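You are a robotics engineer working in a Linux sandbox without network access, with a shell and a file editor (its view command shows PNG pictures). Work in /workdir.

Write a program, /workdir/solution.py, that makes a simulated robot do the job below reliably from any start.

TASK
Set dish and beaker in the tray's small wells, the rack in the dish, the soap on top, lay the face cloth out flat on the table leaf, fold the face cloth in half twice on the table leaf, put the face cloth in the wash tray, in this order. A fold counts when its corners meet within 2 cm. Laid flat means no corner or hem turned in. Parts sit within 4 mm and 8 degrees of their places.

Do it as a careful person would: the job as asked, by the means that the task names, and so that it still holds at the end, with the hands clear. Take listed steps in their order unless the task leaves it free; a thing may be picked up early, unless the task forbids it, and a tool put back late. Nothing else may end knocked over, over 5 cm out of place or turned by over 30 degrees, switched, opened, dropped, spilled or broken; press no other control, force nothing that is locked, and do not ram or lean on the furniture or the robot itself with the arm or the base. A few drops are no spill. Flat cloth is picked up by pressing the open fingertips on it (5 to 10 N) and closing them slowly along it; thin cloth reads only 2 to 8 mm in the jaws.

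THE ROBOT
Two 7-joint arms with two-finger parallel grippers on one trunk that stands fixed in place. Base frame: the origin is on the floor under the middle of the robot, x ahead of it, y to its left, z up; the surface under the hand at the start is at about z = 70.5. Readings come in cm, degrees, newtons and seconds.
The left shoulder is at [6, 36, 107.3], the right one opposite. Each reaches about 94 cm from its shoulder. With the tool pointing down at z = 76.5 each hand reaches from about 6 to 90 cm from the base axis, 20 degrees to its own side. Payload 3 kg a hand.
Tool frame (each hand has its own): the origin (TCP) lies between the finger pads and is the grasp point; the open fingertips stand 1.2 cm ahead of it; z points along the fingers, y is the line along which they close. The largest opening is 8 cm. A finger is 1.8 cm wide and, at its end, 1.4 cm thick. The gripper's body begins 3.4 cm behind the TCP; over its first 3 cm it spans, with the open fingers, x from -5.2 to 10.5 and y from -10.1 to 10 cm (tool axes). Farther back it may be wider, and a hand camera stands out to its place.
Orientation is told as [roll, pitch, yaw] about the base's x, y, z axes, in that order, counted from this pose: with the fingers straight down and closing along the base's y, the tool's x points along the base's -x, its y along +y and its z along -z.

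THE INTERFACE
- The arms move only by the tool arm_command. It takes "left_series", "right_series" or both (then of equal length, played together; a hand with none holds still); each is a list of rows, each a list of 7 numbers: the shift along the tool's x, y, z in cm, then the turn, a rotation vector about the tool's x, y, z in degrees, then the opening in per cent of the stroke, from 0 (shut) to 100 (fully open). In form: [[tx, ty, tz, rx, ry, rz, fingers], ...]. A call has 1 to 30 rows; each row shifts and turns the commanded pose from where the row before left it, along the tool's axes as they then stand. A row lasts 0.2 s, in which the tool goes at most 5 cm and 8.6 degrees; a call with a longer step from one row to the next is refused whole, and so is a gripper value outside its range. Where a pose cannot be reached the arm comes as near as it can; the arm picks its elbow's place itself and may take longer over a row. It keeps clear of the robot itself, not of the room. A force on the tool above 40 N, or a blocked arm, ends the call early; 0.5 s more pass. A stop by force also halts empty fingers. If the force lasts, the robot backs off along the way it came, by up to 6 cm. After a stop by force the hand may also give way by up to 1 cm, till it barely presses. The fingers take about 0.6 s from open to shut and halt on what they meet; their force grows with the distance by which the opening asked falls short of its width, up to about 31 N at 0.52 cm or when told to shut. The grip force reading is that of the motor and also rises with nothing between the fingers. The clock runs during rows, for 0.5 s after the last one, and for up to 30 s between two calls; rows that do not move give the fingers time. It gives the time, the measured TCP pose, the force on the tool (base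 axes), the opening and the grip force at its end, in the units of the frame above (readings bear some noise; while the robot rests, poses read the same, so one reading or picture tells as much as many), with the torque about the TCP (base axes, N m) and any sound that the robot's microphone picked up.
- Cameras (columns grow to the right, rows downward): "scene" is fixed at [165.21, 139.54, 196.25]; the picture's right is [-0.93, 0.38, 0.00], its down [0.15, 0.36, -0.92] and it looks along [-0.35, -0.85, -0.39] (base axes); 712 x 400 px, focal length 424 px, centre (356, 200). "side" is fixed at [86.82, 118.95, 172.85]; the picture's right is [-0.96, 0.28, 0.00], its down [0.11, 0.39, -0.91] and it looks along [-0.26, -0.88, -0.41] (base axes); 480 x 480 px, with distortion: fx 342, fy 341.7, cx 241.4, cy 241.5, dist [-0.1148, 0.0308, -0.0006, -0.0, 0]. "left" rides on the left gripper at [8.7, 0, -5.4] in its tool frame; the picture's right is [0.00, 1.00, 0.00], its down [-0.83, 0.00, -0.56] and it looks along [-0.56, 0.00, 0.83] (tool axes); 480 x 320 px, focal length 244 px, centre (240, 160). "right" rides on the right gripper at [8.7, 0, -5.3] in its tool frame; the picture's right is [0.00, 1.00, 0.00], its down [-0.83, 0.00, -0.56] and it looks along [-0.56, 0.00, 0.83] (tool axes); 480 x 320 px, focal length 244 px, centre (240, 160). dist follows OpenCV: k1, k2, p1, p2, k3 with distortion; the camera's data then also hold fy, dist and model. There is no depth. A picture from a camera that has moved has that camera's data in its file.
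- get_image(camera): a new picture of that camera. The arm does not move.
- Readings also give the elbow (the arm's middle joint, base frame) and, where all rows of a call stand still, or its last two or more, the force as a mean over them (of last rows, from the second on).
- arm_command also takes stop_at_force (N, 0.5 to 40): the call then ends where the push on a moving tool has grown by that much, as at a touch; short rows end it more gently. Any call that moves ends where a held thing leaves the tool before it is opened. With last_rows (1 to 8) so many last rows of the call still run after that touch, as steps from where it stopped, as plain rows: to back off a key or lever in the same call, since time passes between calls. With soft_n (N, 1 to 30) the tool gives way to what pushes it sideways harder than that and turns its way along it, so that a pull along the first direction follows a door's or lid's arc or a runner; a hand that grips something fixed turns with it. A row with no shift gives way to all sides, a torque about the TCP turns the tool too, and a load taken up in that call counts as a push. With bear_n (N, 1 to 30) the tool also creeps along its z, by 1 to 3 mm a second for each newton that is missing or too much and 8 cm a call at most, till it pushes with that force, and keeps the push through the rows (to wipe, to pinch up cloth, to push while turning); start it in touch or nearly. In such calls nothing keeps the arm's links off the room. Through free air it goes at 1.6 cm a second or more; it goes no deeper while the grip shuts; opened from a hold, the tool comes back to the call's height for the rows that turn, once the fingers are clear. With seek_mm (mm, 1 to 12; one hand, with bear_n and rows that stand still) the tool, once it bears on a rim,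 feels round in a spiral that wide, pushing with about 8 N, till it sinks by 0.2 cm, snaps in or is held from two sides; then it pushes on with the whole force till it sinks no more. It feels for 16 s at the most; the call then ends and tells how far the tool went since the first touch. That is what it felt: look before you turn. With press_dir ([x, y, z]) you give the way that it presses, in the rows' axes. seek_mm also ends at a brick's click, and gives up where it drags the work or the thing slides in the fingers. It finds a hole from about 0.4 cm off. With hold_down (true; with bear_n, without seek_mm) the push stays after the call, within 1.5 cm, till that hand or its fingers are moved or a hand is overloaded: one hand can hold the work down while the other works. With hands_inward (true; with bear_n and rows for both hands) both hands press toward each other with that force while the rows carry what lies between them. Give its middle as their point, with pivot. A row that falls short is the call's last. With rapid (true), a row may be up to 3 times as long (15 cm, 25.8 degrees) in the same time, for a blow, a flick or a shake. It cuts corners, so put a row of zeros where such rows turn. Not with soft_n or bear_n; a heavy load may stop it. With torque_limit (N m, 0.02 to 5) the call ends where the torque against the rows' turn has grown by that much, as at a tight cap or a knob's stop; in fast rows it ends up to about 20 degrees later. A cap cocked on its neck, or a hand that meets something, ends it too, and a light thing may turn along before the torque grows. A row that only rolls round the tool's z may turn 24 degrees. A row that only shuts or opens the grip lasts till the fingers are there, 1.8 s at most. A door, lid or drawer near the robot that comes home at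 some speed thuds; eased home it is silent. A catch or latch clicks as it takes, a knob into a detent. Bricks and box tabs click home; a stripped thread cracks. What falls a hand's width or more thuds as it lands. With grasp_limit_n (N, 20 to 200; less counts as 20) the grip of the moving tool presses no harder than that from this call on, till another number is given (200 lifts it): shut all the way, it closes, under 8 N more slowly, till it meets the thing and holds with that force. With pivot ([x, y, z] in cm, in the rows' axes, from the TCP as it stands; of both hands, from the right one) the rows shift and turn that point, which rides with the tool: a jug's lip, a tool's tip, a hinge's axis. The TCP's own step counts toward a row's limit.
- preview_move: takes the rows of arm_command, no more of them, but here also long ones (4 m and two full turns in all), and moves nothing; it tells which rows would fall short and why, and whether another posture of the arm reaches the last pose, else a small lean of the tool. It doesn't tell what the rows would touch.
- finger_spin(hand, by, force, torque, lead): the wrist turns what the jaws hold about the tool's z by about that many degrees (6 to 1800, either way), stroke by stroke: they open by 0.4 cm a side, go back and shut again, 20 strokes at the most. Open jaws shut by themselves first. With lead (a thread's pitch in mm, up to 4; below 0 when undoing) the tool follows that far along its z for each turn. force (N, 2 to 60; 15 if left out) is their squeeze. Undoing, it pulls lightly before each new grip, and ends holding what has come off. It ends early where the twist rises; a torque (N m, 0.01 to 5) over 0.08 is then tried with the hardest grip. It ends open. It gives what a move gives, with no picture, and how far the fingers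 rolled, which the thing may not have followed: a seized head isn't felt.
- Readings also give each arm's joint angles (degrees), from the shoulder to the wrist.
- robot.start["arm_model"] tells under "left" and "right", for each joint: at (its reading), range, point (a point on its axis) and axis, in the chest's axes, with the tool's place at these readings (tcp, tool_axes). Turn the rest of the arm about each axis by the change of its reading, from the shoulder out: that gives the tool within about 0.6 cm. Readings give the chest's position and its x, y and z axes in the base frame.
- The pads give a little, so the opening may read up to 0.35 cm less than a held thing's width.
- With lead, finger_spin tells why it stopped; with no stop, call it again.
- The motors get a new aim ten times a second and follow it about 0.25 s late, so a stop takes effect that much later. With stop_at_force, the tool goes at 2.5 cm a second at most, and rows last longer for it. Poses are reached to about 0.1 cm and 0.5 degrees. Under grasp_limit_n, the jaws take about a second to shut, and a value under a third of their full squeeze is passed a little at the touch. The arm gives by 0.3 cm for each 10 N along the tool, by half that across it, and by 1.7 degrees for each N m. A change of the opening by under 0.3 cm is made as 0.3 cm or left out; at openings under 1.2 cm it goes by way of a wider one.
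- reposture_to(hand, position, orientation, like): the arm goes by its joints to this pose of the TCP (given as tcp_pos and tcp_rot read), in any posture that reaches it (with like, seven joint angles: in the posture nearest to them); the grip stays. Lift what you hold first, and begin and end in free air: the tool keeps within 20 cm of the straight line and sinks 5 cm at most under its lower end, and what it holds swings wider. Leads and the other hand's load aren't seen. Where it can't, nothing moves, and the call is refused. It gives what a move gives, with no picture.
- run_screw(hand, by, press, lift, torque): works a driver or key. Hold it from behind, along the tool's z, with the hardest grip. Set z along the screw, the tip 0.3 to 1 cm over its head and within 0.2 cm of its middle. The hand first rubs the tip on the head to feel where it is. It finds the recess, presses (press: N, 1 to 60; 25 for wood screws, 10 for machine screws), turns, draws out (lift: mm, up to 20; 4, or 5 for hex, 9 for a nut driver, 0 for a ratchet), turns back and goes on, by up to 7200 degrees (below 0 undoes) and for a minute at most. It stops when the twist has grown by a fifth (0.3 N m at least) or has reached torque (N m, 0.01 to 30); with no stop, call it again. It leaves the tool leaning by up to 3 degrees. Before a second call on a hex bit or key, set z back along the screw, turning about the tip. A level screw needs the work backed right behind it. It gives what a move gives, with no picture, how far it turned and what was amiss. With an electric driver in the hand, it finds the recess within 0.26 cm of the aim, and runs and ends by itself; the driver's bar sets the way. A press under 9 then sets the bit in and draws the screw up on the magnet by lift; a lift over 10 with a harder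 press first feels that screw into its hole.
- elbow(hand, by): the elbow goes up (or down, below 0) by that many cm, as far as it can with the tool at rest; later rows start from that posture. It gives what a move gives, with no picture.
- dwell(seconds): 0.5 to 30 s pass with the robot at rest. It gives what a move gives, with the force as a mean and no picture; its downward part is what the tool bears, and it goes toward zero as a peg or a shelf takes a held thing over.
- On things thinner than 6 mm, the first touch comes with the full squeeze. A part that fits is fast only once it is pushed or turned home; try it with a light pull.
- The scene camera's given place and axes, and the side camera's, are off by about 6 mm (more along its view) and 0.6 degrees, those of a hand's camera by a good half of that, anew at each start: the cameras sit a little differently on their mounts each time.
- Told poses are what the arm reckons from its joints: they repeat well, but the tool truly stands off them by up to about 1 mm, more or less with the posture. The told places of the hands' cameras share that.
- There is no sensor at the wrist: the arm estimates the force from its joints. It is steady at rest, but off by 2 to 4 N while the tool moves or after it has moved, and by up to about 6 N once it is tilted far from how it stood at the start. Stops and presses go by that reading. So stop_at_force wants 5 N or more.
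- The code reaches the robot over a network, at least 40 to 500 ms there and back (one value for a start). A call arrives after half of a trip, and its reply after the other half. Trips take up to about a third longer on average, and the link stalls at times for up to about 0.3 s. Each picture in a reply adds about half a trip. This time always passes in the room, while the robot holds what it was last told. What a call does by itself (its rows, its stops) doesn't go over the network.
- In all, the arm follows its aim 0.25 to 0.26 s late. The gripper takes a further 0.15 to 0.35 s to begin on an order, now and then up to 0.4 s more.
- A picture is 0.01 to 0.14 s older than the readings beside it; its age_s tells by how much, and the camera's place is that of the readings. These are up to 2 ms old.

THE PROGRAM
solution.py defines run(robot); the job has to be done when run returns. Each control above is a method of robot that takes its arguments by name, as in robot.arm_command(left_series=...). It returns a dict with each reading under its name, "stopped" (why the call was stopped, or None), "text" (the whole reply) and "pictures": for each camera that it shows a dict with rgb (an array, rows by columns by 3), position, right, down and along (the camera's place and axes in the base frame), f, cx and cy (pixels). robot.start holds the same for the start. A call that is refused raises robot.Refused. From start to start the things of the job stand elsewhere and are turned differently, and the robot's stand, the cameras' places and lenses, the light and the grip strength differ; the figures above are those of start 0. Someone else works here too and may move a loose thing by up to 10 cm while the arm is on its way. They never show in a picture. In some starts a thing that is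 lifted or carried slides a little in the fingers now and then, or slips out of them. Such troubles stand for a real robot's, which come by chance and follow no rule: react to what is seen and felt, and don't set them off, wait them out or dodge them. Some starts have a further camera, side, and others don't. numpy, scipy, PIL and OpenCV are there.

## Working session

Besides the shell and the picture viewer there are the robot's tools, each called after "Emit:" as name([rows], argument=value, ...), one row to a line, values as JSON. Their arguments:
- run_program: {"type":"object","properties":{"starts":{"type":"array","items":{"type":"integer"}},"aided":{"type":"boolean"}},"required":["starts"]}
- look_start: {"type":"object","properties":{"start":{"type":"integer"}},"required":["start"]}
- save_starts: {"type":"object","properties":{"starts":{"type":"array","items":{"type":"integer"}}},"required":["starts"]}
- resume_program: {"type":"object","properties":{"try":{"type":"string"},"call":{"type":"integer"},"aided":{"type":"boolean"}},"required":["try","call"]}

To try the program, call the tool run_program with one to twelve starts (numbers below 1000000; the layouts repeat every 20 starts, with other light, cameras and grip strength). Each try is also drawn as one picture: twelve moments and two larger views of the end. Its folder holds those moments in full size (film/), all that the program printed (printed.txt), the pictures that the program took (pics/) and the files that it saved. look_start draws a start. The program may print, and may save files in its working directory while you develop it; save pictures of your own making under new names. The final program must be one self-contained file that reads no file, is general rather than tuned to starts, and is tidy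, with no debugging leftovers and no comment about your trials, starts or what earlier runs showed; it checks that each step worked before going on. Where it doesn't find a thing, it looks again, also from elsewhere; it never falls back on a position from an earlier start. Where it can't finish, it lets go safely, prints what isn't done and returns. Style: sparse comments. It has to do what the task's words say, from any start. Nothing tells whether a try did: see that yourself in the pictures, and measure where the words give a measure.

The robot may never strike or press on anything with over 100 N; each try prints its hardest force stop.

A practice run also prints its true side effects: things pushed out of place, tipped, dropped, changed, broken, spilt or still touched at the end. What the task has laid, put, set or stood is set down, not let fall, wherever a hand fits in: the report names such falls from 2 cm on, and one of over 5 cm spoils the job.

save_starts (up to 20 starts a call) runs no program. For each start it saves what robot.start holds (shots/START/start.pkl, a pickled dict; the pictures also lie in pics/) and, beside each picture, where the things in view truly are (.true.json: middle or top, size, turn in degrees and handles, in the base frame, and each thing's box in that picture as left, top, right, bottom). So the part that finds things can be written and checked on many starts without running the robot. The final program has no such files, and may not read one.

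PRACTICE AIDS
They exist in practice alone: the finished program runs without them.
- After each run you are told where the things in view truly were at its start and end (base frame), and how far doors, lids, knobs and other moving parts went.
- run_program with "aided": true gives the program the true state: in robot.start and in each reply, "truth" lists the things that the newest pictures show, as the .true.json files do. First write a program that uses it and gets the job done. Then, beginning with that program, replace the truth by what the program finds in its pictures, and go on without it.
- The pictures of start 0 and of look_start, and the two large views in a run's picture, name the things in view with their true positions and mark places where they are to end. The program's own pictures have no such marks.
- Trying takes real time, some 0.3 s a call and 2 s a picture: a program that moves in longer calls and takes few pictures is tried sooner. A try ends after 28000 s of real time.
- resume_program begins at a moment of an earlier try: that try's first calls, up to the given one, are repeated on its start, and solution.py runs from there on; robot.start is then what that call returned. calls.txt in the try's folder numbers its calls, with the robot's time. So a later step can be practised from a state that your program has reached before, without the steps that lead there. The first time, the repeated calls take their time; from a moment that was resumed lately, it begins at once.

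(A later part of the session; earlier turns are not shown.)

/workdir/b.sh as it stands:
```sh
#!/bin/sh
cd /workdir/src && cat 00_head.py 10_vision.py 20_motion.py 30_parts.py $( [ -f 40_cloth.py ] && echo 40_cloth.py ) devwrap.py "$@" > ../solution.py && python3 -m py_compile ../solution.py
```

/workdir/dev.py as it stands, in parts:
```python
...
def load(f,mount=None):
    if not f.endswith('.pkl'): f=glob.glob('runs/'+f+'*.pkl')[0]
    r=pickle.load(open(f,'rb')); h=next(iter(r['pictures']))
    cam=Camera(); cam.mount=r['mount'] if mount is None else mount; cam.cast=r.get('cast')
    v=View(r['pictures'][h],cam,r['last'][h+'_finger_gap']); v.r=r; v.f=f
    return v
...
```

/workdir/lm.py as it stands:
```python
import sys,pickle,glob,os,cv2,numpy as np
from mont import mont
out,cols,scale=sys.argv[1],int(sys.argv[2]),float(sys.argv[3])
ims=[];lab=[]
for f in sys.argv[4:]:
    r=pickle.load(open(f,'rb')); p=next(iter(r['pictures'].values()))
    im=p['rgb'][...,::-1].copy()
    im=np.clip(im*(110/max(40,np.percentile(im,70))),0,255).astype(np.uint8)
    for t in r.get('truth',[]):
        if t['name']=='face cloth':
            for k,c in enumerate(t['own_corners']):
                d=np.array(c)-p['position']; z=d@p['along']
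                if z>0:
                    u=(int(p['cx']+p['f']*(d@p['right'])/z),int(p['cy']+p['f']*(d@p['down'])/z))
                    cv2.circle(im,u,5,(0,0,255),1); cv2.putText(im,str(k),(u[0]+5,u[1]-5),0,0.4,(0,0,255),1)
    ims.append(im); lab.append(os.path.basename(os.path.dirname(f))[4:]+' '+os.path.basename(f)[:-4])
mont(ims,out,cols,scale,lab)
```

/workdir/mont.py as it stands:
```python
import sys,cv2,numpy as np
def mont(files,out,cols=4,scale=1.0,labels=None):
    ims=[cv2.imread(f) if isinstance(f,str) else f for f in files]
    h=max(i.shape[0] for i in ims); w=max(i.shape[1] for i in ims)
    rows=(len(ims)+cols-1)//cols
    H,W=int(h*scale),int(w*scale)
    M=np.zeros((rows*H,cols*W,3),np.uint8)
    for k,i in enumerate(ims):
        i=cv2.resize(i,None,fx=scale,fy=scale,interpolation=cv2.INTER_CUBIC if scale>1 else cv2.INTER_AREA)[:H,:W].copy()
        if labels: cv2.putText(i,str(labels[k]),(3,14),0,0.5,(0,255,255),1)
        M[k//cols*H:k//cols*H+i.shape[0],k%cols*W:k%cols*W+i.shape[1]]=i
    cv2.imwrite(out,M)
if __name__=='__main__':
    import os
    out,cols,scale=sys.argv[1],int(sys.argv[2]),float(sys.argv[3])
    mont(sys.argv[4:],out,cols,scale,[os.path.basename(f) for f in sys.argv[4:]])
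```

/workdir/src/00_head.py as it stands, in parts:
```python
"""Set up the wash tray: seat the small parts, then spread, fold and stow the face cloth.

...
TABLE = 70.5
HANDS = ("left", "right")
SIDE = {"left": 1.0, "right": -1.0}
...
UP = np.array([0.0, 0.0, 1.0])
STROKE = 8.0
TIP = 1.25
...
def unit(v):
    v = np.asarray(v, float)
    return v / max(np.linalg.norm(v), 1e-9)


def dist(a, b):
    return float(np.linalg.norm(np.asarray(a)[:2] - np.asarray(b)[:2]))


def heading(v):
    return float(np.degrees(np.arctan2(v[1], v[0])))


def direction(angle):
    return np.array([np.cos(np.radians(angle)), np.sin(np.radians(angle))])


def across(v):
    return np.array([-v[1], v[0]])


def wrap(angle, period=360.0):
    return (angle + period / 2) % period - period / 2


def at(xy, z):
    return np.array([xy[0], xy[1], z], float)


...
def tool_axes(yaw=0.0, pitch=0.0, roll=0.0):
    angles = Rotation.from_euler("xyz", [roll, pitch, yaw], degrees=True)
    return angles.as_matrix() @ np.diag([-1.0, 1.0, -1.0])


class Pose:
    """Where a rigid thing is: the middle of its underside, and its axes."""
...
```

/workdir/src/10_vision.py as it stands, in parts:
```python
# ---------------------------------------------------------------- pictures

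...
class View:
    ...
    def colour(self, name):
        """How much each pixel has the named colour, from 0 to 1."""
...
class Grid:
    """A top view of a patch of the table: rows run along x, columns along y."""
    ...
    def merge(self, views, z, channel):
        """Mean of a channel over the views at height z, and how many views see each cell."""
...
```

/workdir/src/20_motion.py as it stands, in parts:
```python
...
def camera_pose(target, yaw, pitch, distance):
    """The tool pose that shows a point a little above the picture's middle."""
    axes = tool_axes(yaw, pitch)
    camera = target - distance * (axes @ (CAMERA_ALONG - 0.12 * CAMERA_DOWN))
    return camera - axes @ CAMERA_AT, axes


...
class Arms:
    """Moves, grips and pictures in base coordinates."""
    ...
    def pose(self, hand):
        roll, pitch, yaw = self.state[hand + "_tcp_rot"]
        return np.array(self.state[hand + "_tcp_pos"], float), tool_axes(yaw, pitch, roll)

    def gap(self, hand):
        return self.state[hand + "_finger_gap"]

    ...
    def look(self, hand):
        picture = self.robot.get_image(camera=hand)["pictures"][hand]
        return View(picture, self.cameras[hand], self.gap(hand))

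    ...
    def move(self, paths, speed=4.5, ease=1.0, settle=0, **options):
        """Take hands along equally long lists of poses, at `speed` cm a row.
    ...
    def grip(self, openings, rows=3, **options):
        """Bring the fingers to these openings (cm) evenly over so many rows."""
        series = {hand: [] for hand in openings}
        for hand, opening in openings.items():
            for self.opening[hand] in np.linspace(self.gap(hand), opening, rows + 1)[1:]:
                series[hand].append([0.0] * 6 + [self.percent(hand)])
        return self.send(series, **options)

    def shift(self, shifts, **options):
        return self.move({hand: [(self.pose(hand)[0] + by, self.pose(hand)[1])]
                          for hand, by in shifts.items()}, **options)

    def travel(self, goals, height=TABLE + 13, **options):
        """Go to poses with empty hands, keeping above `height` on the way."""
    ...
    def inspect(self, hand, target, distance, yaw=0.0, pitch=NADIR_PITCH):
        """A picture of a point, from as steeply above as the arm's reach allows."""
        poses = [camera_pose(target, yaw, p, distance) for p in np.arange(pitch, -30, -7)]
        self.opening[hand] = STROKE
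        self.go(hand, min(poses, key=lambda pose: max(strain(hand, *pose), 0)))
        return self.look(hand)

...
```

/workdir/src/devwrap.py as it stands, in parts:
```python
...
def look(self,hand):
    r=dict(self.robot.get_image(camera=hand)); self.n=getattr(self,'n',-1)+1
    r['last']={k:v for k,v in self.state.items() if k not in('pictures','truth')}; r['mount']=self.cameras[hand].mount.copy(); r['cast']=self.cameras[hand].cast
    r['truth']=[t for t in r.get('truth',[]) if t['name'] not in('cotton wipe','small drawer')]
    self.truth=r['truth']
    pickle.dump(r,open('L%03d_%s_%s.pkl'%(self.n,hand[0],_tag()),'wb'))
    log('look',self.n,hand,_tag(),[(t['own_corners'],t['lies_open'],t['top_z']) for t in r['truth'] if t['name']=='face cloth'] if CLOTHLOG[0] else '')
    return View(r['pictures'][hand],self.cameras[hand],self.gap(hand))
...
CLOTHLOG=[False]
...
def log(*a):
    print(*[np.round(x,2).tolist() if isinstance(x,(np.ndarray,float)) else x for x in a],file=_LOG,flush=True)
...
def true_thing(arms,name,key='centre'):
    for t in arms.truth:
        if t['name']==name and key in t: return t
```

View /workdir/v/a.png

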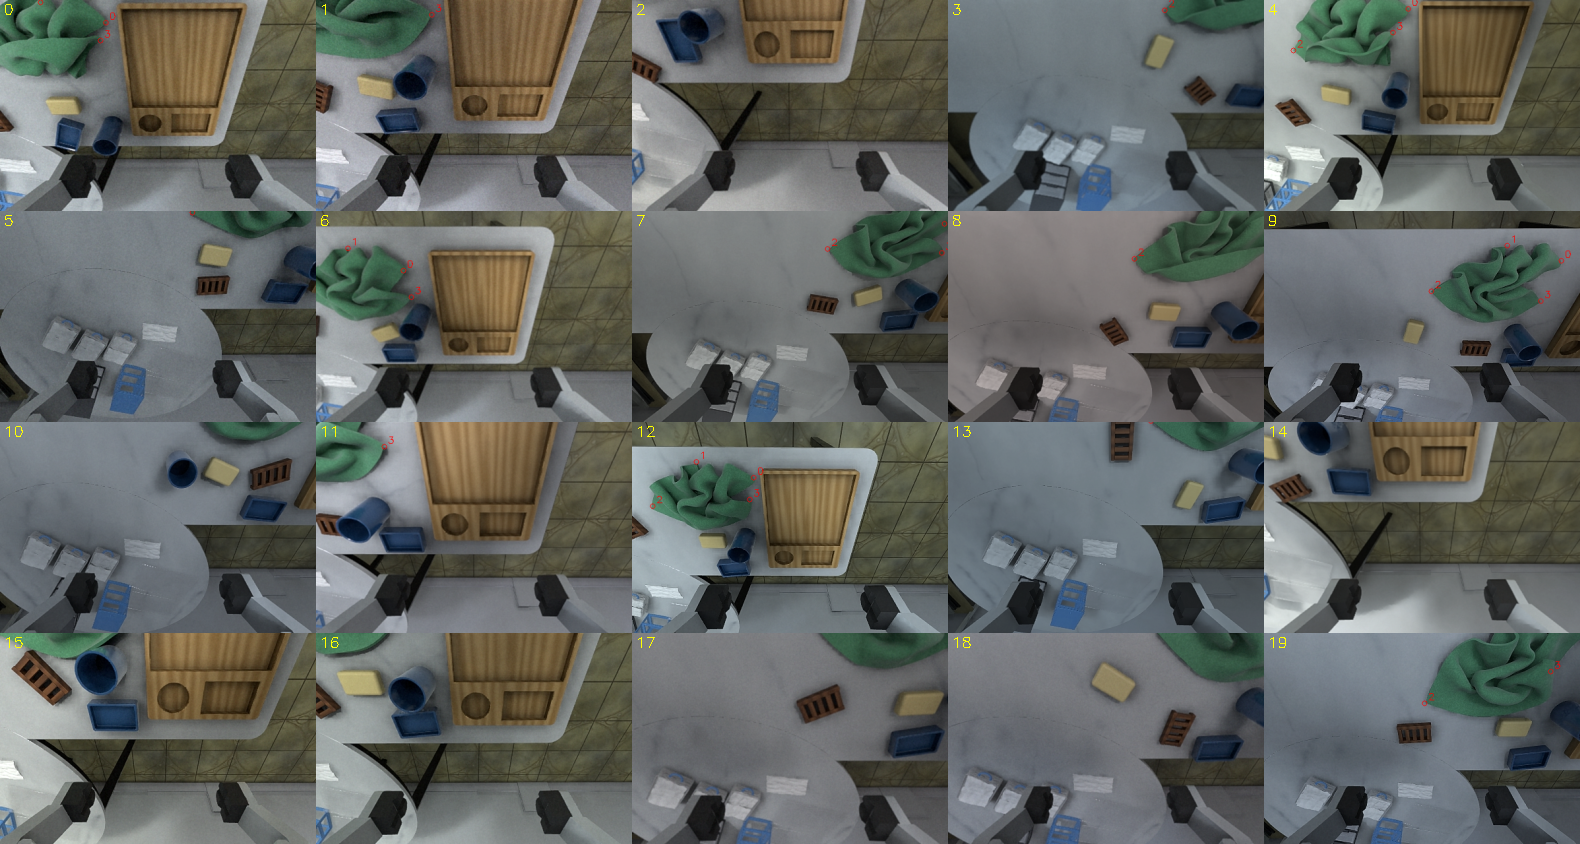

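View /workdir/runs/006_start9/film/05_88s.png

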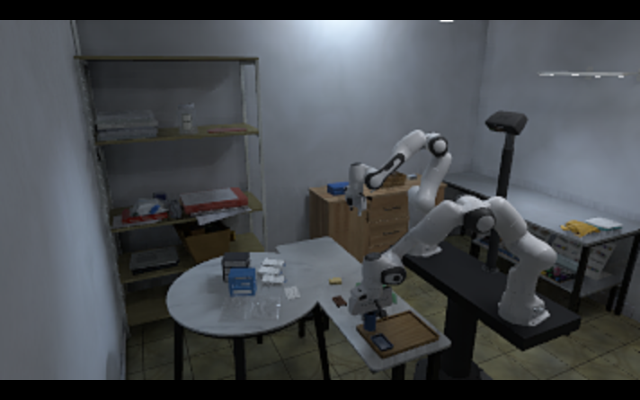

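```bash
cd /workdir && cat > src/40_cloth.py <<'E'
# ---------------------------------------------------------------- the face cloth

CLOTH_SIDE = 30.0
LAYER = 0.3
PINCH_OPENING = 3.8
PINCH_INSET = 2.2
TOUCH = TABLE + TIP + LAYER

# A convex point of the cloth's outline; `along` is its place on the way round.
Corner = namedtuple("Corner", "tip outward angle blunt along")


class Patch:
    """The cloth's outline on the table, as the views show it at height z."""

    SPACING = 0.25

    def __init__(self, views, low, high, z=TABLE + LAYER):
        self.grid = Grid(low, high, 0.15)
        green, seen = self.grid.merge(views, z, lambda v: v.colour("green"))
        mask = cv2.GaussianBlur((green * (seen > 0.5)).astype(np.float32), (0, 0), 1) > 0.55
        contours = cv2.findContours(mask.astype(np.uint8), cv2.RETR_EXTERNAL, cv2.CHAIN_APPROX_NONE)[0]
        contour = max(contours, key=cv2.contourArea, default=np.zeros((1, 1, 2), np.int32))
        self.mask = cv2.fillPoly(np.zeros(mask.shape, np.uint8), [contour], 1) > 0
        self.area = self.mask.sum() * self.grid.step ** 2
        self.whole = bool((seen[ndimage.binary_dilation(self.mask, iterations=4)] > 0.5).all())
        self.middle = self.grid.xy[self.mask].mean(axis=0)
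        points = self.grid.low + self.grid.step * contour[:, 0, ::-1]
        points = ndimage.gaussian_filter1d(points, 1.5, axis=0, mode="wrap")
        if (across(points.T).T * np.roll(points, -1, axis=0)).sum() < 0:
            points = points[::-1]
        closed = np.vstack([points, points[:1]])
        way = np.r_[0, np.cumsum(np.linalg.norm(np.diff(closed, axis=0), axis=1))]
        self.length = way[-1]
        steps = np.arange(0, self.length + 1e-6, self.SPACING)
        self.points = np.c_[np.interp(steps, way, closed[:, 0]), np.interp(steps, way, closed[:, 1])]

    def point(self, along):
        return self.points[np.round(np.asarray(along) / self.SPACING).astype(int) % len(self.points)]

    def corner_at(self, along):
        """The outline near a place, described as two straight sides that meet."""
        sides = [self.point(along + sign * np.linspace(0.9, 3.0, 9)) for sign in (-1, 1)]
        back, ahead = (unit(side[-3:].mean(axis=0) - side[:3].mean(axis=0)) for side in sides)
        angle = wrap(heading(back) - heading(ahead) - 180) + 180
        outward = -direction(heading(ahead) + angle / 2)
        tip = self.point(along)
        gaps = [abs((side.mean(axis=0) - tip) @ across(way)) for side, way in zip(sides, (back, ahead))]
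        return Corner(tip, outward, angle, sum(gaps) / 2, along)

    def corners(self, widest=140):
        """The outline's convex corners, in order round it."""
        along = np.arange(len(self.points)) * self.SPACING
        back, ahead = self.point(along - 1.25) - self.points, self.point(along + 1.25) - self.points
        bend = ndimage.gaussian_filter1d((across(ahead.T).T * (back + ahead)).sum(axis=1) * 0
                                         + np.linalg.norm(back + ahead, axis=1)
                                         * np.sign((across(ahead.T).T * back).sum(axis=1)), 1, mode="wrap")
        peaks = (bend == ndimage.maximum_filter1d(bend, 15, mode="wrap")) & (bend > 0.5)
        return [corner for corner in map(self.corner_at, along[peaks]) if corner.angle < widest]


class Cloth:
    """Spreads, folds and stows the face cloth."""

    def __init__(self, arms, tray):
        self.arms, self.tray = arms, tray
        self.leaf = tray.foot[0] + 1.0
        self.home = np.array([self.leaf, tray.foot[1] - 33.0])
        self.middle = self.home - (8, -6)

    def patch(self, views, **options):
        return Patch(views, self.home - (34, 50), self.home + (30, 50), **options)

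    def pinch(self, grips, opening=PINCH_OPENING):
        """Press the open fingertips on the cloth at these tool poses and close them along it."""
        arms = self.arms
        arms.opening.update({hand: opening for hand in grips})
        arms.travel({hand: (position - 3 * axes[:, 2], axes) for hand, (position, axes) in grips.items()},
                    height=TABLE + 11)
        arms.move({hand: [(position - 0.6 * axes[:, 2], axes)] for hand, (position, axes) in grips.items()},
                  speed=1)
        arms.grip({hand: opening for hand in grips}, rows=4, bear_n=7)
        arms.grip({hand: 0 for hand in grips}, rows=6, bear_n=7)
        return {hand: arms.gap(hand) for hand in grips}


E
cat > src/e6.py <<'E'
CLOTHLOG[0]=True
def scene(robot,tag):
    r=robot.get_image(camera='scene'); cv2.imwrite('S_%s.png'%tag,r['pictures']['scene']['rgb'][60:340,150:560,::-1])
    t=[t for t in r.get('truth',[]) if t['name']=='face cloth']
    log('scene',tag,[(x['own_corners'],x['lies_open']) for x in t])
def tool_out(d): return tool_axes(heading(d)+180)
def run(robot):
    arms=Arms(robot); arms.truth=[]
    v=arms.inspect('left',np.array([48,0,TABLE]),48)
    tray=Pose(at(true_thing(arms,'wash tray','top')['top'],TABLE)+(4,0,0),0.)
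    cl=Cloth(arms,tray); X,Y=cl.home
    C=np.array(true_thing(arms,'face cloth','own_corners')['own_corners'])
    v=arms.inspect('right',at(C.mean(0),TABLE),36)
    P=cl.patch([v]); cs=P.corners(); log([(c.tip.round(1).tolist(),int(c.angle),round(c.blunt,2)) for c in cs])
    near=lambda k:min(cs,key=lambda c:dist(c.tip,C[k]))
    k=3 if C[3][2]<71.3 else 1
    a=near(2); d=C[2]-at(a.tip,C[2][2]); log('k',k,'err',d)
    log(cl.pinch({'right':(at(C[2][:2]-PINCH_INSET*a.outward,TOUCH),tool_out(a.outward))}))
    arms.look('right')
    p,ax=arms.pose('right'); away=unit(C[2][:2]-C[k][:2])
    arms.move({'right':[(p+4*UP,ax),(at(p[:2]+away*max(0,24-dist(C[2],C[k])),p[2]+5),ax)]},speed=2)
    arms.opening['left']=STROKE
    arms.travel({'left':camera_pose(at(C[k],TABLE),-60,10,26)}); v=arms.look('left')
    C=np.array(true_thing(arms,'face cloth','own_corners')['own_corners']); cs=cl.patch([v]).corners(); b=near(k)
    log('err',C[k][:2]-b.tip,b)
    log(cl.pinch({'left':(at(C[k][:2]-PINCH_INSET*b.outward,TOUCH),tool_out(b.outward))}))
    arms.look('left')
    s=1 if k==3 else -1   # direction of the sweep
    def both(x,z,w): return {h:(np.array([x,Y+SIDE[h]*w/2,z]),tool_out(np.array([s,SIDE[h]]))) for h in HANDS}
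    def go(*ways,**o): return arms.move({h:[both(*w)[h] for w in ways] for h in HANDS},**o)
    arms.shift({'left':UP*20,'right':UP*16},speed=3)
    go((X-s*17,104,22),speed=3); scene(robot,'hang')
    for w in(24,25,26,26.5,27):
        go((X-s*17,104,w),speed=1,settle=2)
    scene(robot,'taut'); arms.look('left'); arms.look('right')
    go((X-s*17,104,26.3),(X-s*14,99,26.3),(X+s*10,75,26.3),(X+s*13.4,72.8,26.3),speed=2.2); scene(robot,'laid')
    arms.look('left'); arms.look('right')
    arms.grip({h:PINCH_OPENING for h in HANDS},rows=4)
    arms.shift({h:UP*6 for h in HANDS},speed=2); arms.look('left'); arms.look('right')
    arms.inspect('right',at(cl.home,TABLE),40)
    print('done',arms.state['clock'],time.time()-_T0)
E
./b.sh e6.py; tail -2 runs/006_start9/calls.txt; tail -2 runs/006_start5/calls.txt; python3 - <<'E'
import glob,pickle
r=pickle.load(open(sorted(glob.glob('/workdir/runs/006_start9/L005*'))[0],'rb'))
for t in r['truth']:
    if t['name'] in('wash tray','face cloth'): print(t)
E
```

```text
158 240.1 s get_image
159 243.3 s arm_command
126 185.7 s get_image
127 189.0 s arm_command
{'name': 'face cloth', 'centre': [52.0, -9.5, 72.3], 'corners': [[56.3, -20.7, 70.8], [57.9, 0.8, 70.8], [46.8, 2.7, 70.8], [48.6, -19.0, 71.7]], 'top_z': 76.0, 'own_corners': [[46.8, 2.7, 70.8], [44.0, -9.1, 70.9], [53.6, -23.3, 70.8], [56.1, 2.4, 70.9]], 'lies_open': 0.36}
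{'name': 'wash tray', 'top': [55.5, 21.5, 71.1], 'size': [19.5, 19.5], 'yaw': -90.0}
{'name': 'wash tray', 'centre': [59.5, 21.5, 71.5], 'size': [21.0, 29.0, 2.0], 'yaw': -90.0, 'tilt': 0, 'foot_top_z': [70.5, 72.5]}
```

Emit:
resume_program(try="006_start9", call=159, aided=true)

```text
start 9: the program ran to its end; ended at 311 s after 38 calls; force stops 0; side effects: none; picture: runs/007_start9/film.png
truly, at the start (base frame, cm): soap dish middle [74.5, 3.1, 71.7], turned -87.0 degrees; soap rack middle [71.1, -10.3, 71.3], turned -92.0 degrees; bar of soap middle [64.7, -27.7, 71.6], turned 164.0 degrees; beaker middle [65.5, -0.6, 74.5], turned -108.0 degrees; face cloth middle [52.0, -9.5, 72.3], its own corners [[46.8, 2.7, 70.8], [44.0, -9.1, 70.9], [53.6, -23.3, 70.8], [56.1, 2.4, 70.9]], 36% lying open; table leaf top [60.5, -24.5, 70.5], turned -90.0 degrees; wash tray top [55.5, 21.5, 71.1], turned -90.0 degrees; wash tray middle [59.5, 21.5, 71.5], turned -90.0 degrees
truly, at the end (base frame, cm): soap dish middle [69.7, 25.4, 72.3], turned -90.0 degrees; soap rack middle [69.8, 25.5, 73.1], turned 90.0 degrees; bar of soap middle [69.8, 25.6, 75.0], turned -89.0 degrees; beaker middle [69.8, 15.8, 75.1], turned -115.0 degrees; face cloth middle [61.0, -12.2, 70.8], its own corners [[46.4, 2.6, 70.8], [46.5, -27.1, 71.0], [75.6, -26.6, 71.4], [76.1, 2.2, 70.8]], 99% lying open; table leaf top [60.5, -24.5, 70.5], turned -90.0 degrees; wash tray top [55.4, 21.5, 71.1], turned -90.0 degrees; cotton wipe middle [89.0, -28.3, 70.7], its own corners [[84.9, -33.3, 70.6], [91.4, -34.0, 70.8], [93.0, -23.3, 70.6], [86.5, -22.6, 70.7]], 100% lying open
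done 310.8 636.2332279682159
```

Emit:
resume_program(try="006_start5", call=127, aided=true)

```text
start 5: the program ran to its end; ended at 265 s after 38 calls; force stops 0; side effects: none; picture: runs/008_start5/film.png
truly, at the start (base frame, cm): soap dish middle [69.0, 9.4, 71.7], turned -94.0 degrees; soap rack middle [67.4, -9.7, 71.3], turned -87.0 degrees; bar of soap middle [59.8, -10.7, 71.6], turned -98.0 degrees; beaker middle [60.5, 9.2, 74.5], turned -98.0 degrees; face cloth middle [47.4, -3.1, 72.5], its own corners [[42.3, 8.6, 70.8], [39.1, -3.6, 71.0], [51.5, -17.1, 70.8], [49.4, 6.2, 71.6]], 34% lying open; table leaf top [55.5, -19.5, 70.5], turned -90.0 degrees; wash tray top [50.5, 26.5, 71.1], turned -90.0 degrees; wash tray middle [54.5, 26.5, 71.5], turned -90.0 degrees; cotton wipe middle [84.0, -23.3, 70.7], its own corners [[79.9, -28.3, 70.6], [86.4, -29.0, 70.8], [88.0, -18.3, 70.6], [81.5, -17.6, 70.7]], 100% lying open; cotton wipe middle [87.6, -35.3, 72.6], its own corners [[88.0, -39.6, 72.4], [91.3, -33.8, 72.4], [91.4, -33.5, 72.6], [88.2, -39.3, 72.7]], 57% lying open; cotton wipe middle [87.2, -35.1, 72.1], its own corners [[86.7, -30.9, 72.1], [83.5, -36.7, 72.0], [83.4, -36.9, 72.2], [86.6, -31.1, 72.4]], 57% lying open; cotton wipe middle [87.5, -35.4, 71.5], its own corners [[88.1, -39.6, 71.4], [91.2, -33.8, 71.3], [91.3, -33.6, 71.6], [88.2, -39.4, 71.6]], 57% lying open
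truly, at the end (base frame, cm): soap dish middle [64.8, 30.6, 72.3], turned -90.0 degrees; soap rack middle [64.9, 30.6, 73.1], turned 90.0 degrees; bar of soap middle [65.0, 30.4, 75.0], turned -90.0 degrees; beaker middle [64.9, 20.8, 75.1], turned -98.0 degrees; face cloth middle [49.5, -2.4, 71.3], its own corners [[49.9, 10.6, 70.8], [47.9, -0.3, 71.0], [40.1, -20.7, 71.2], [67.1, -10.0, 70.8]], 69% lying open; table leaf top [55.5, -19.5, 70.5], turned -90.0 degrees; wash tray top [50.5, 26.5, 71.1], turned -90.0 degrees; wash tray middle [54.5, 26.5, 71.5], turned -90.0 degrees; cotton wipe middle [84.0, -23.3, 70.7], its own corners [[79.9, -28.3, 70.6], [86.4, -29.0, 70.8], [88.0, -18.3, 70.6], [81.5, -17.6, 70.7]], 100% lying open
done 264.8 544.6065137386322
```

```bash
cd /workdir; ls -ld --time-style=full-iso runs/00[7-9]*/{solution.py,log.txt}
```

```text
-rw-r--r-- 1 agent agent  5289 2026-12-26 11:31:58.067288734 +0000 runs/007_start9/log.txt
-rw-r--r-- 1 agent agent 51067 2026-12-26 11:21:20.847475579 +0000 runs/007_start9/solution.py
-rw-r--r-- 1 agent agent  5383 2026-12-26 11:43:21.865740751 +0000 runs/008_start5/log.txt
-rw-r--r-- 1 agent agent 51067 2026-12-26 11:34:16.466434534 +0000 runs/008_start5/solution.py
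```

```bash
cd /workdir && cut -c1-260 runs/007_start9/log.txt; python3 lm.py v/a.png 4 0.8 runs/007_start9/L00[1-9]* runs/007_start9/L01*; python3 mont.py v/b.png 3 1.2 runs/007_start9/S_{hang,taut,laid}.png runs/008_start5/S_{hang,taut,laid}.png
```

```text
  t247 travel-move 14  ('l', [53.16, -0.01, 109.86], [0.4, 27.1, 0.1], [-1.3, 0.2, -0.8], 7.96) 
look 0 left run-inspect [([[46.8, 2.7, 70.8], [44.0, -9.1, 70.9], [53.6, -23.3, 70.8], [56.1, 2.4, 70.9]], 0.36, 76.0)]
  t251 travel-move 14  ('r', [58.37, -6.74, 97.32], [0.1, 33.9, 0.3], [1.7, -2.7, -1.7], 8.0) ('l', [39.81, 51.96, 99.93], [-0.2, -0.2, 0.2], [-1.1, 0.7, 0.0], 7.96) 
look 1 right run-inspect [([[46.8, 2.7, 70.8], [44.0, -9.1, 70.9], [53.6, -23.3, 70.8], [56.1, 2.4, 70.9]], 0.36, 76.0)]
[([43.3, -2.4], 85, np.float64(0.18)), ([53.7, -22.9], 86, np.float64(0.22)), ([56.2, 2.1], 87, np.float64(0.25)), ([47.2, 2.5], 68, np.float64(0.4))]
k 3 err [-0.12, -0.44, 0.0]
  t254 travel-move 15  ('r', [53.64, -21.07, 75.09], [0.1, -0.1, 85.6], [0.4, -0.1, 0.9], 3.83) 
  t256 pinch-move 4  ('r', [53.83, -21.09, 72.59], [0.2, -0.1, 85.5], [2.2, -0.6, 0.8], 3.83) 
  t257 pinch-grip 4 {'bear_n': 7} ('r', [53.84, -21.06, 72.14], [0.2, -0.1, 85.5], [0.9, -2.1, 3.2], 3.82) 
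  t265 pinch-grip 6 {'bear_n': 7} ('r', [53.9, -21.06, 72.02], [-0.2, -0.2, 85.6], [0.1, -2.9, 7.3], 0.62) 
{'right': 0.62}
look 2 right <module>-run [([[46.8, 2.7, 70.8], [44.0, -9.1, 70.9], [53.7, -23.4, 71.3], [56.8, 2.3, 71.3]], 0.35, 76.1)]
  t266 run-move 4  ('r', [53.82, -21.11, 76.76], [0.0, -0.1, 85.7], [0.6, -2.2, 0.4], 0.6) 
  t271 travel-move 13  ('l', [56.04, 2.64, 88.74], [-0.2, 10.2, -60.0], [-0.1, 0.1, -0.8], 7.96) 
look 3 left <module>-run [([[46.8, 2.7, 70.8], [44.0, -9.1, 70.9], [53.6, -23.4, 76.0], [57.5, 2.1, 71.6]], 0.34, 76.1)]
err [0.12, 0.56] Corner(tip=array([57.37850439,  1.53723747]), outward=array([0.14249119, 0.98979607]), angle=82.33254167050943, blunt=np.float64(0.2930419288806834), along=np.float64(62.0))
  t273 travel-move 8  ('l', [57.12, -0.17, 74.95], [-0.1, 0.0, -98.3], [-0.1, 0.8, -0.4], 3.8) 
  t276 pinch-move 4  ('l', [57.24, 0.0, 72.68], [0.0, 0.0, -98.1], [-0.7, 1.1, 0.1], 3.8) 
  t277 pinch-grip 4 {'bear_n': 7} ('l', [57.26, -0.15, 72.02], [0.1, -0.1, -98.2], [-0.8, 1.5, 7.0], 3.8) 
  t284 pinch-grip 6 {'bear_n': 7} ('l', [57.28, -0.15, 72.02], [0.4, -0.3, -98.0], [0.3, 1.6, 8.1], 0.53) 
{'left': 0.53}
look 4 left <module>-run [([[46.8, 2.8, 70.8], [44.0, -9.1, 70.9], [53.6, -23.4, 76.0], [57.6, 2.1, 71.4]], 0.33, 76.1)]
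  t286 shift-move 8  ('l', [57.28, -0.1, 91.69], [0.3, -0.2, -97.9], [0.7, -0.3, -1.1], 0.49) ('r', [53.82, -21.06, 92.84], [0.0, -0.1, 85.7], [0.7, 1.1, 0.3], 0.61) 
  t288 go-move 8  ('l', [43.48, -0.53, 103.96], [-0.5, 0.2, -135.1], [0.0, -0.2, -0.6], 0.47) ('r', [43.42, -22.53, 103.99], [0.1, 0.1, 134.9], [2.4, -0.7, 0.2], 0.59) 
scene hang [([[46.5, 1.6, 75.5], [37.6, -24.6, 77.1], [45.2, -23.9, 103.6], [45.0, 0.9, 103.8]], 0.12)]
  t290 go-move 5  ('l', [43.35, 0.5, 104.1], [0.1, -0.1, -135.1], [0.3, -0.7, -0.8], 0.47) ('r', [43.44, -23.41, 103.94], [0.2, 0.1, 134.8], [3.6, -0.1, 1.0], 0.59) 
  t292 go-move 4  ('l', [43.46, 0.98, 103.95], [0.1, -0.2, -135.1], [0.6, -1.5, -0.1], 0.48) ('r', [43.4, -24.03, 104.05], [-0.3, -0.1, 135.3], [2.8, 0.1, 1.4], 0.59) 
  t293 go-move 4  ('l', [43.37, 1.39, 104.13], [0.3, 0.2, -134.7], [0.0, -4.9, -0.3], 0.51) ('r', [43.37, -24.43, 104.05], [0.0, 0.0, 135.3], [0.6, 2.2, 0.4], 0.6) 
  t294 go-move 4  ('l', [43.34, 1.68, 103.99], [0.1, -0.2, -135.4], [-0.1, -7.6, -0.8], 0.55) ('r', [43.41, -24.68, 103.97], [-0.1, -0.1, 134.9], [0.6, 6.1, -0.7], 0.62) 
  t296 go-move 4  ('l', [43.4, 2.0, 104.03], [0.2, 0.1, -134.9], [-0.2, -7.9, -0.3], 0.55) ('r', [43.42, -25.0, 103.96], [-0.2, -0.1, 134.9], [1.2, 7.1, -0.4], 0.62) 
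scene taut [([[45.8, 2.0, 75.3], [39.2, -26.2, 76.7], [45.2, -26.3, 103.6], [45.1, 2.5, 102.3]], 0.11)]
look 5 left <module>-run [([[45.7, 2.0, 75.3], [39.3, -26.3, 76.7], [45.2, -26.3, 103.6], [45.1, 2.5, 102.3]], 0.11, 103.6)]
look 6 right <module>-run [([[45.6, 2.1, 75.3], [39.2, -26.1, 76.7], [45.2, -26.3, 103.6], [45.1, 2.5, 102.3]], 0.11, 103.6)]
  t301 go-move 22  ('l', [73.56, 1.87, 72.62], [-0.4, -0.3, -135.1], [-1.0, -5.0, 1.8], 0.55) ('r', [73.65, -24.87, 72.75], [0.3, -0.1, 135.0], [0.2, 3.2, 1.0], 0.61) 
scene laid [([[46.5, 2.7, 70.8], [46.7, -27.2, 71.0], [75.4, -26.2, 72.4], [75.2, 2.3, 70.8]], 0.93)]
look 7 left <module>-run [([[46.5, 2.7, 70.8], [46.7, -27.2, 71.0], [75.4, -26.2, 72.4], [75.2, 2.3, 70.8]], 0.93, 72.6)]
look 8 right <module>-run [([[46.5, 2.7, 70.8], [46.7, -27.2, 71.0], [75.4, -26.2, 72.4], [75.2, 2.3, 70.8]], 0.93, 72.6)]
  t304 run-grip 4  ('l', [73.53, 1.7, 72.7], [-0.3, -0.3, -135.0], [-0.1, 0.2, -0.5], 3.81) ('r', [73.64, -24.78, 72.75], [0.3, 0.0, 134.9], [0.8, -2.6, 1.8], 3.8) 
  t306 shift-move 4  ('l', [73.65, 2.11, 78.47], [-0.5, 0.2, -135.0], [0.1, -0.6, -0.2], 3.81) ('r', [73.65, -25.04, 78.66], [0.3, 0.0, 134.9], [2.1, -1.7, 0.7], 3.8) 
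look 9 left <module>-run [([[46.4, 2.6, 70.8], [46.5, -27.1, 71.0], [75.6, -26.6, 71.4], [76.1, 2.2, 70.8]], 0.99, 71.5)]
look 10 right <module>-run [([[46.4, 2.6, 70.8], [46.5, -27.1, 71.0], [75.6, -26.6, 71.4], [76.1, 2.2, 70.8]], 0.99, 71.5)]
  t311 travel-move 21  ('r', [65.52, -11.44, 102.05], [-0.3, 26.8, -0.2], [3.3, -2.2, -0.3], 8.0) ('l', [39.87, 51.92, 100.0], [-0.3, 0.2, 0.0], [0.0, -1.0, -0.9], 3.81) 
look 11 right run-inspect [([[46.4, 2.6, 70.8], [46.5, -27.1, 71.0], [75.6, -26.6, 71.4], [76.1, 2.2, 70.8]], 0.99, 71.5)]
```

View /workdir/v/a.png

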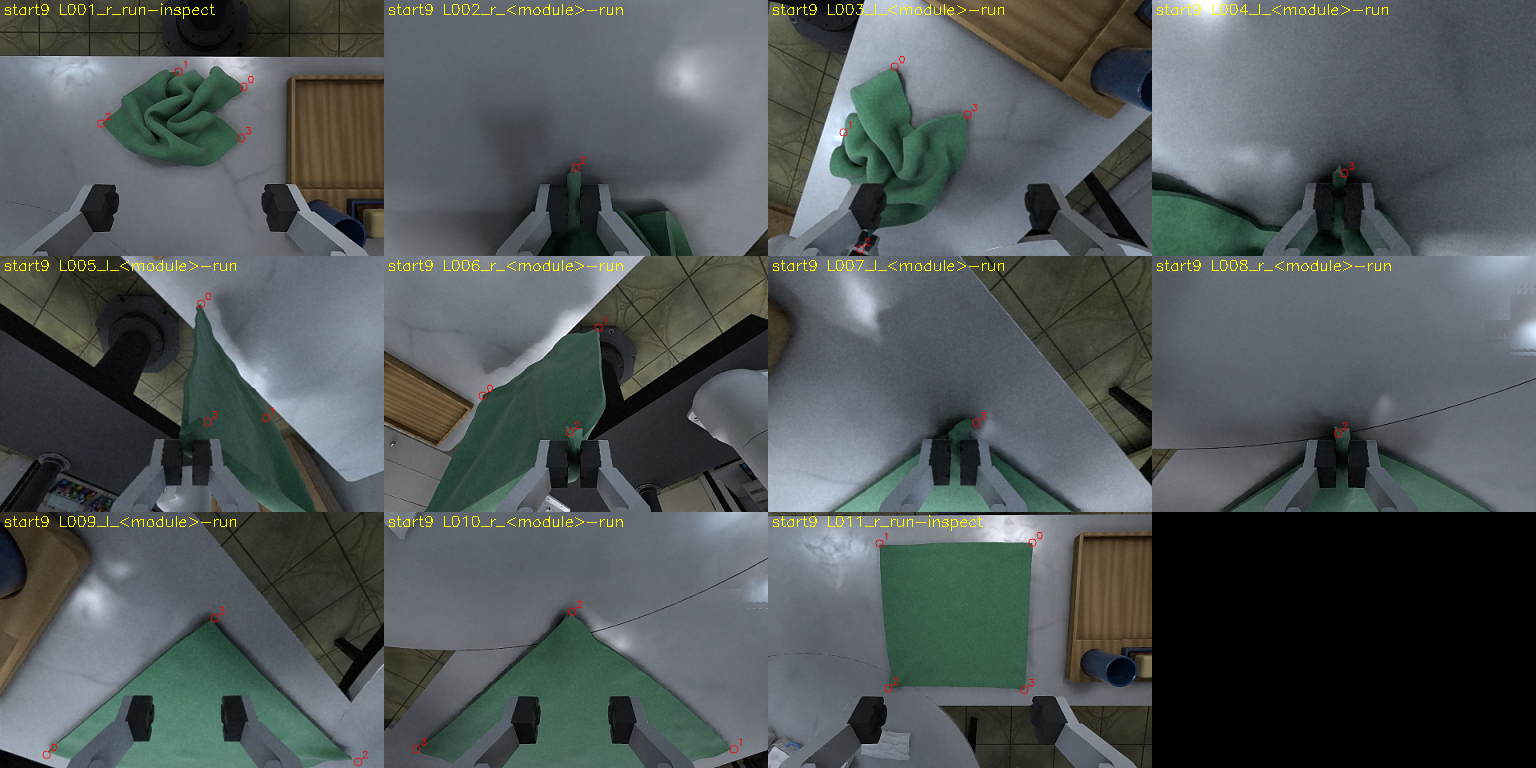

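View /workdir/v/b.png

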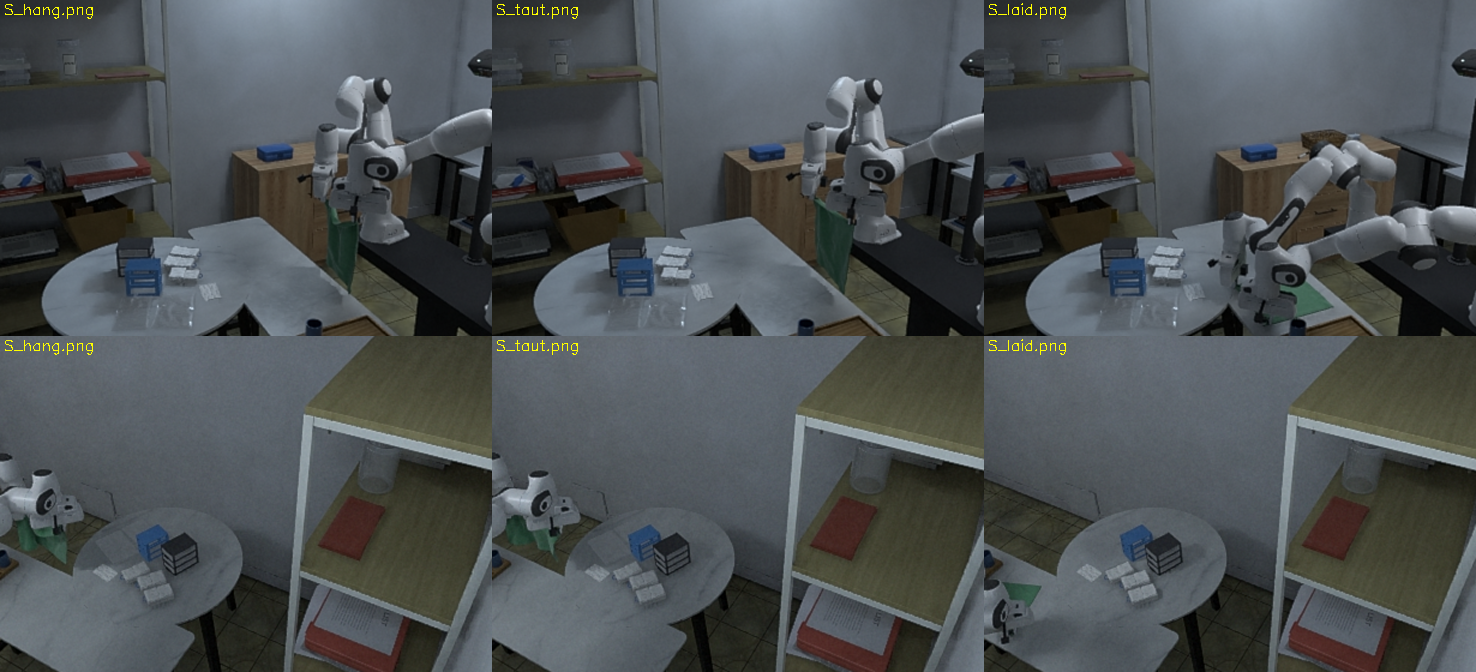

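```bash
cd /workdir && cut -c1-200 runs/008_start5/log.txt | grep -v "^look [5-9]" | sed -n '5,34p'; python3 lm.py v/a.png 4 0.8 runs/008_start5/L00[1-8]*  runs/008_start5/L011*
```

```text
[([39.2, -1.0], 136, np.float64(0.22)), ([42.9, -13.7], 114, np.float64(0.29)), ([51.2, -16.9], 85, np.float64(0.22)), ([53.2, 5.8], 96, np.float64(0.33)), ([42.3, 8.0], 66, np.float64(0.39)), ([38.7,
k 1 err [0.34, -0.18, 0.0]
  t201 travel-move 18  ('r', [50.77, -15.06, 74.99], [-0.1, 0.0, 110.7], [0.9, 2.2, 0.9], 3.8) 
  t202 pinch-move 4  ('r', [50.73, -14.95, 72.67], [-0.1, 0.0, 110.6], [-0.3, 0.4, -0.7], 3.8) 
  t203 pinch-grip 4 {'bear_n': 7} ('r', [50.76, -14.94, 71.99], [-0.2, 0.0, 110.7], [-3.1, -1.4, 9.2], 3.8) 
  t211 pinch-grip 6 {'bear_n': 7} ('r', [50.77, -14.92, 72.0], [-0.4, -0.2, 110.8], [-0.6, 0.2, 6.8], 0.67) 
{'right': 0.67}
look 2 right <module>-run [([[42.3, 8.6, 70.8], [39.1, -3.6, 71.0], [51.8, -17.1, 71.3], [49.8, 6.0, 70.8]], 0.33, 75.7)]
  t213 run-move 6  ('r', [54.56, -19.18, 76.71], [-0.2, -0.2, 110.8], [0.5, -0.5, 0.3], 0.67) 
  t216 travel-move 14  ('l', [39.04, -3.52, 88.72], [0.4, 10.3, -59.8], [-0.6, -1.6, -0.4], 8.0) 
look 3 left <module>-run [([[42.1, 8.5, 70.8], [38.8, -2.9, 71.0], [55.5, -21.4, 76.0], [55.9, 6.0, 70.8]], 0.44, 76.2)]
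err [-0.77, -2.6] Corner(tip=array([39.57434137, -0.30449304]), outward=array([-0.92226451,  0.3865594 ]), angle=110.92383526620429, blunt=np.float64(0.1893920691495785), along=np.float64(98.5))
  t219 travel-move 8  ('l', [40.86, -3.78, 75.06], [-0.3, -0.3, -22.9], [-0.6, -3.3, 1.0], 3.82) 
  t220 pinch-move 4  ('l', [40.84, -3.77, 72.74], [0.0, 0.1, -22.9], [-0.9, -1.1, 2.4], 3.82) 
  t221 pinch-grip 4 {'bear_n': 7} ('l', [40.87, -3.76, 72.49], [0.1, 0.0, -22.9], [0.4, -2.9, 5.2], 3.82) 
  t229 pinch-grip 6 {'bear_n': 7} ('l', [40.95, -3.75, 72.48], [-0.1, 0.1, -22.4], [0.7, -1.0, 6.8], 0.76) 
{'left': 0.76}
look 4 left <module>-run [([[40.4, 7.4, 70.8], [38.3, -4.0, 70.8], [55.5, -21.4, 76.0], [55.9, 6.0, 70.8]], 0.46, 76.2)]
  t231 shift-move 8  ('l', [40.89, -3.78, 92.13], [-0.2, 0.4, -22.4], [0.3, -1.4, 0.7], 0.67) ('r', [54.54, -19.08, 92.69], [0.1, -0.1, 110.8], [-0.8, 0.9, -0.7], 0.67) 
  t235 go-move 13  ('l', [72.5, 4.45, 104.17], [0.1, -0.1, -44.9], [0.5, -2.5, 0.5], 0.67) ('r', [72.56, -17.52, 103.96], [-0.1, -0.3, 45.0], [0.9, 0.4, -0.6], 0.42) 
scene hang [([[67.2, 6.9, 85.7], [76.4, -0.2, 96.5], [71.0, -18.9, 103.8], [75.2, -9.5, 77.7]], 0.19)]
  t237 go-move 5  ('l', [72.5, 5.46, 103.98], [0.1, -0.1, -45.3], [-0.5, -2.8, -0.3], 0.67) ('r', [72.51, -18.45, 104.05], [0.0, 0.1, 45.2], [1.6, 1.1, -1.4], 0.42) 
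  t238 go-move 4  ('l', [72.46, 6.01, 103.97], [0.1, 0.0, -44.8], [-0.3, -3.3, -0.1], 0.67) ('r', [72.48, -19.08, 103.99], [0.1, 0.1, 44.9], [-1.2, 1.0, -0.7], 0.42) 
  t240 go-move 4  ('l', [72.54, 6.48, 103.96], [0.1, 0.0, -45.3], [-0.7, -3.1, -0.8], 0.67) ('r', [72.54, -19.49, 104.05], [0.1, 0.1, 44.9], [-0.6, 1.3, 0.5], 0.42) 
  t241 go-move 4  ('l', [72.5, 6.79, 104.08], [-0.3, 0.0, -44.9], [0.7, -3.8, -1.3], 0.67) ('r', [72.48, -19.71, 103.92], [0.0, -0.3, 45.1], [-0.1, 2.4, -0.9], 0.42) 
  t242 go-move 4  ('l', [72.47, 6.98, 103.9], [0.2, -0.1, -45.0], [0.2, -2.9, -0.2], 0.69) ('r', [72.46, -20.04, 104.03], [-0.3, 0.3, 44.8], [-1.7, 2.7, -0.5], 0.42) 
scene taut [([[69.2, 11.6, 85.4], [74.9, -0.2, 97.6], [70.9, -21.4, 103.9], [74.8, -10.5, 79.4]], 0.15)]
  t248 go-move 22  ('l', [42.03, 6.69, 73.0], [-0.3, 0.0, -45.0], [0.8, -2.7, 1.0], 0.67) ('r', [42.19, -19.6, 72.86], [0.0, -0.3, 45.2], [0.2, 1.5, -0.8], 0.42) 
scene laid [([[49.8, 10.6, 70.8], [48.0, -0.3, 70.8], [40.6, -21.0, 72.7], [67.1, -10.1, 70.8]], 0.64)]
  t260 run-grip 4  ('l', [42.03, 6.68, 72.98], [-0.3, 0.0, -45.0], [0.8, -1.7, 0.2], 3.78) ('r', [42.17, -19.6, 72.86], [0.0, -0.3, 45.2], [0.2, 1.3, -0.5], 3.84) 
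```

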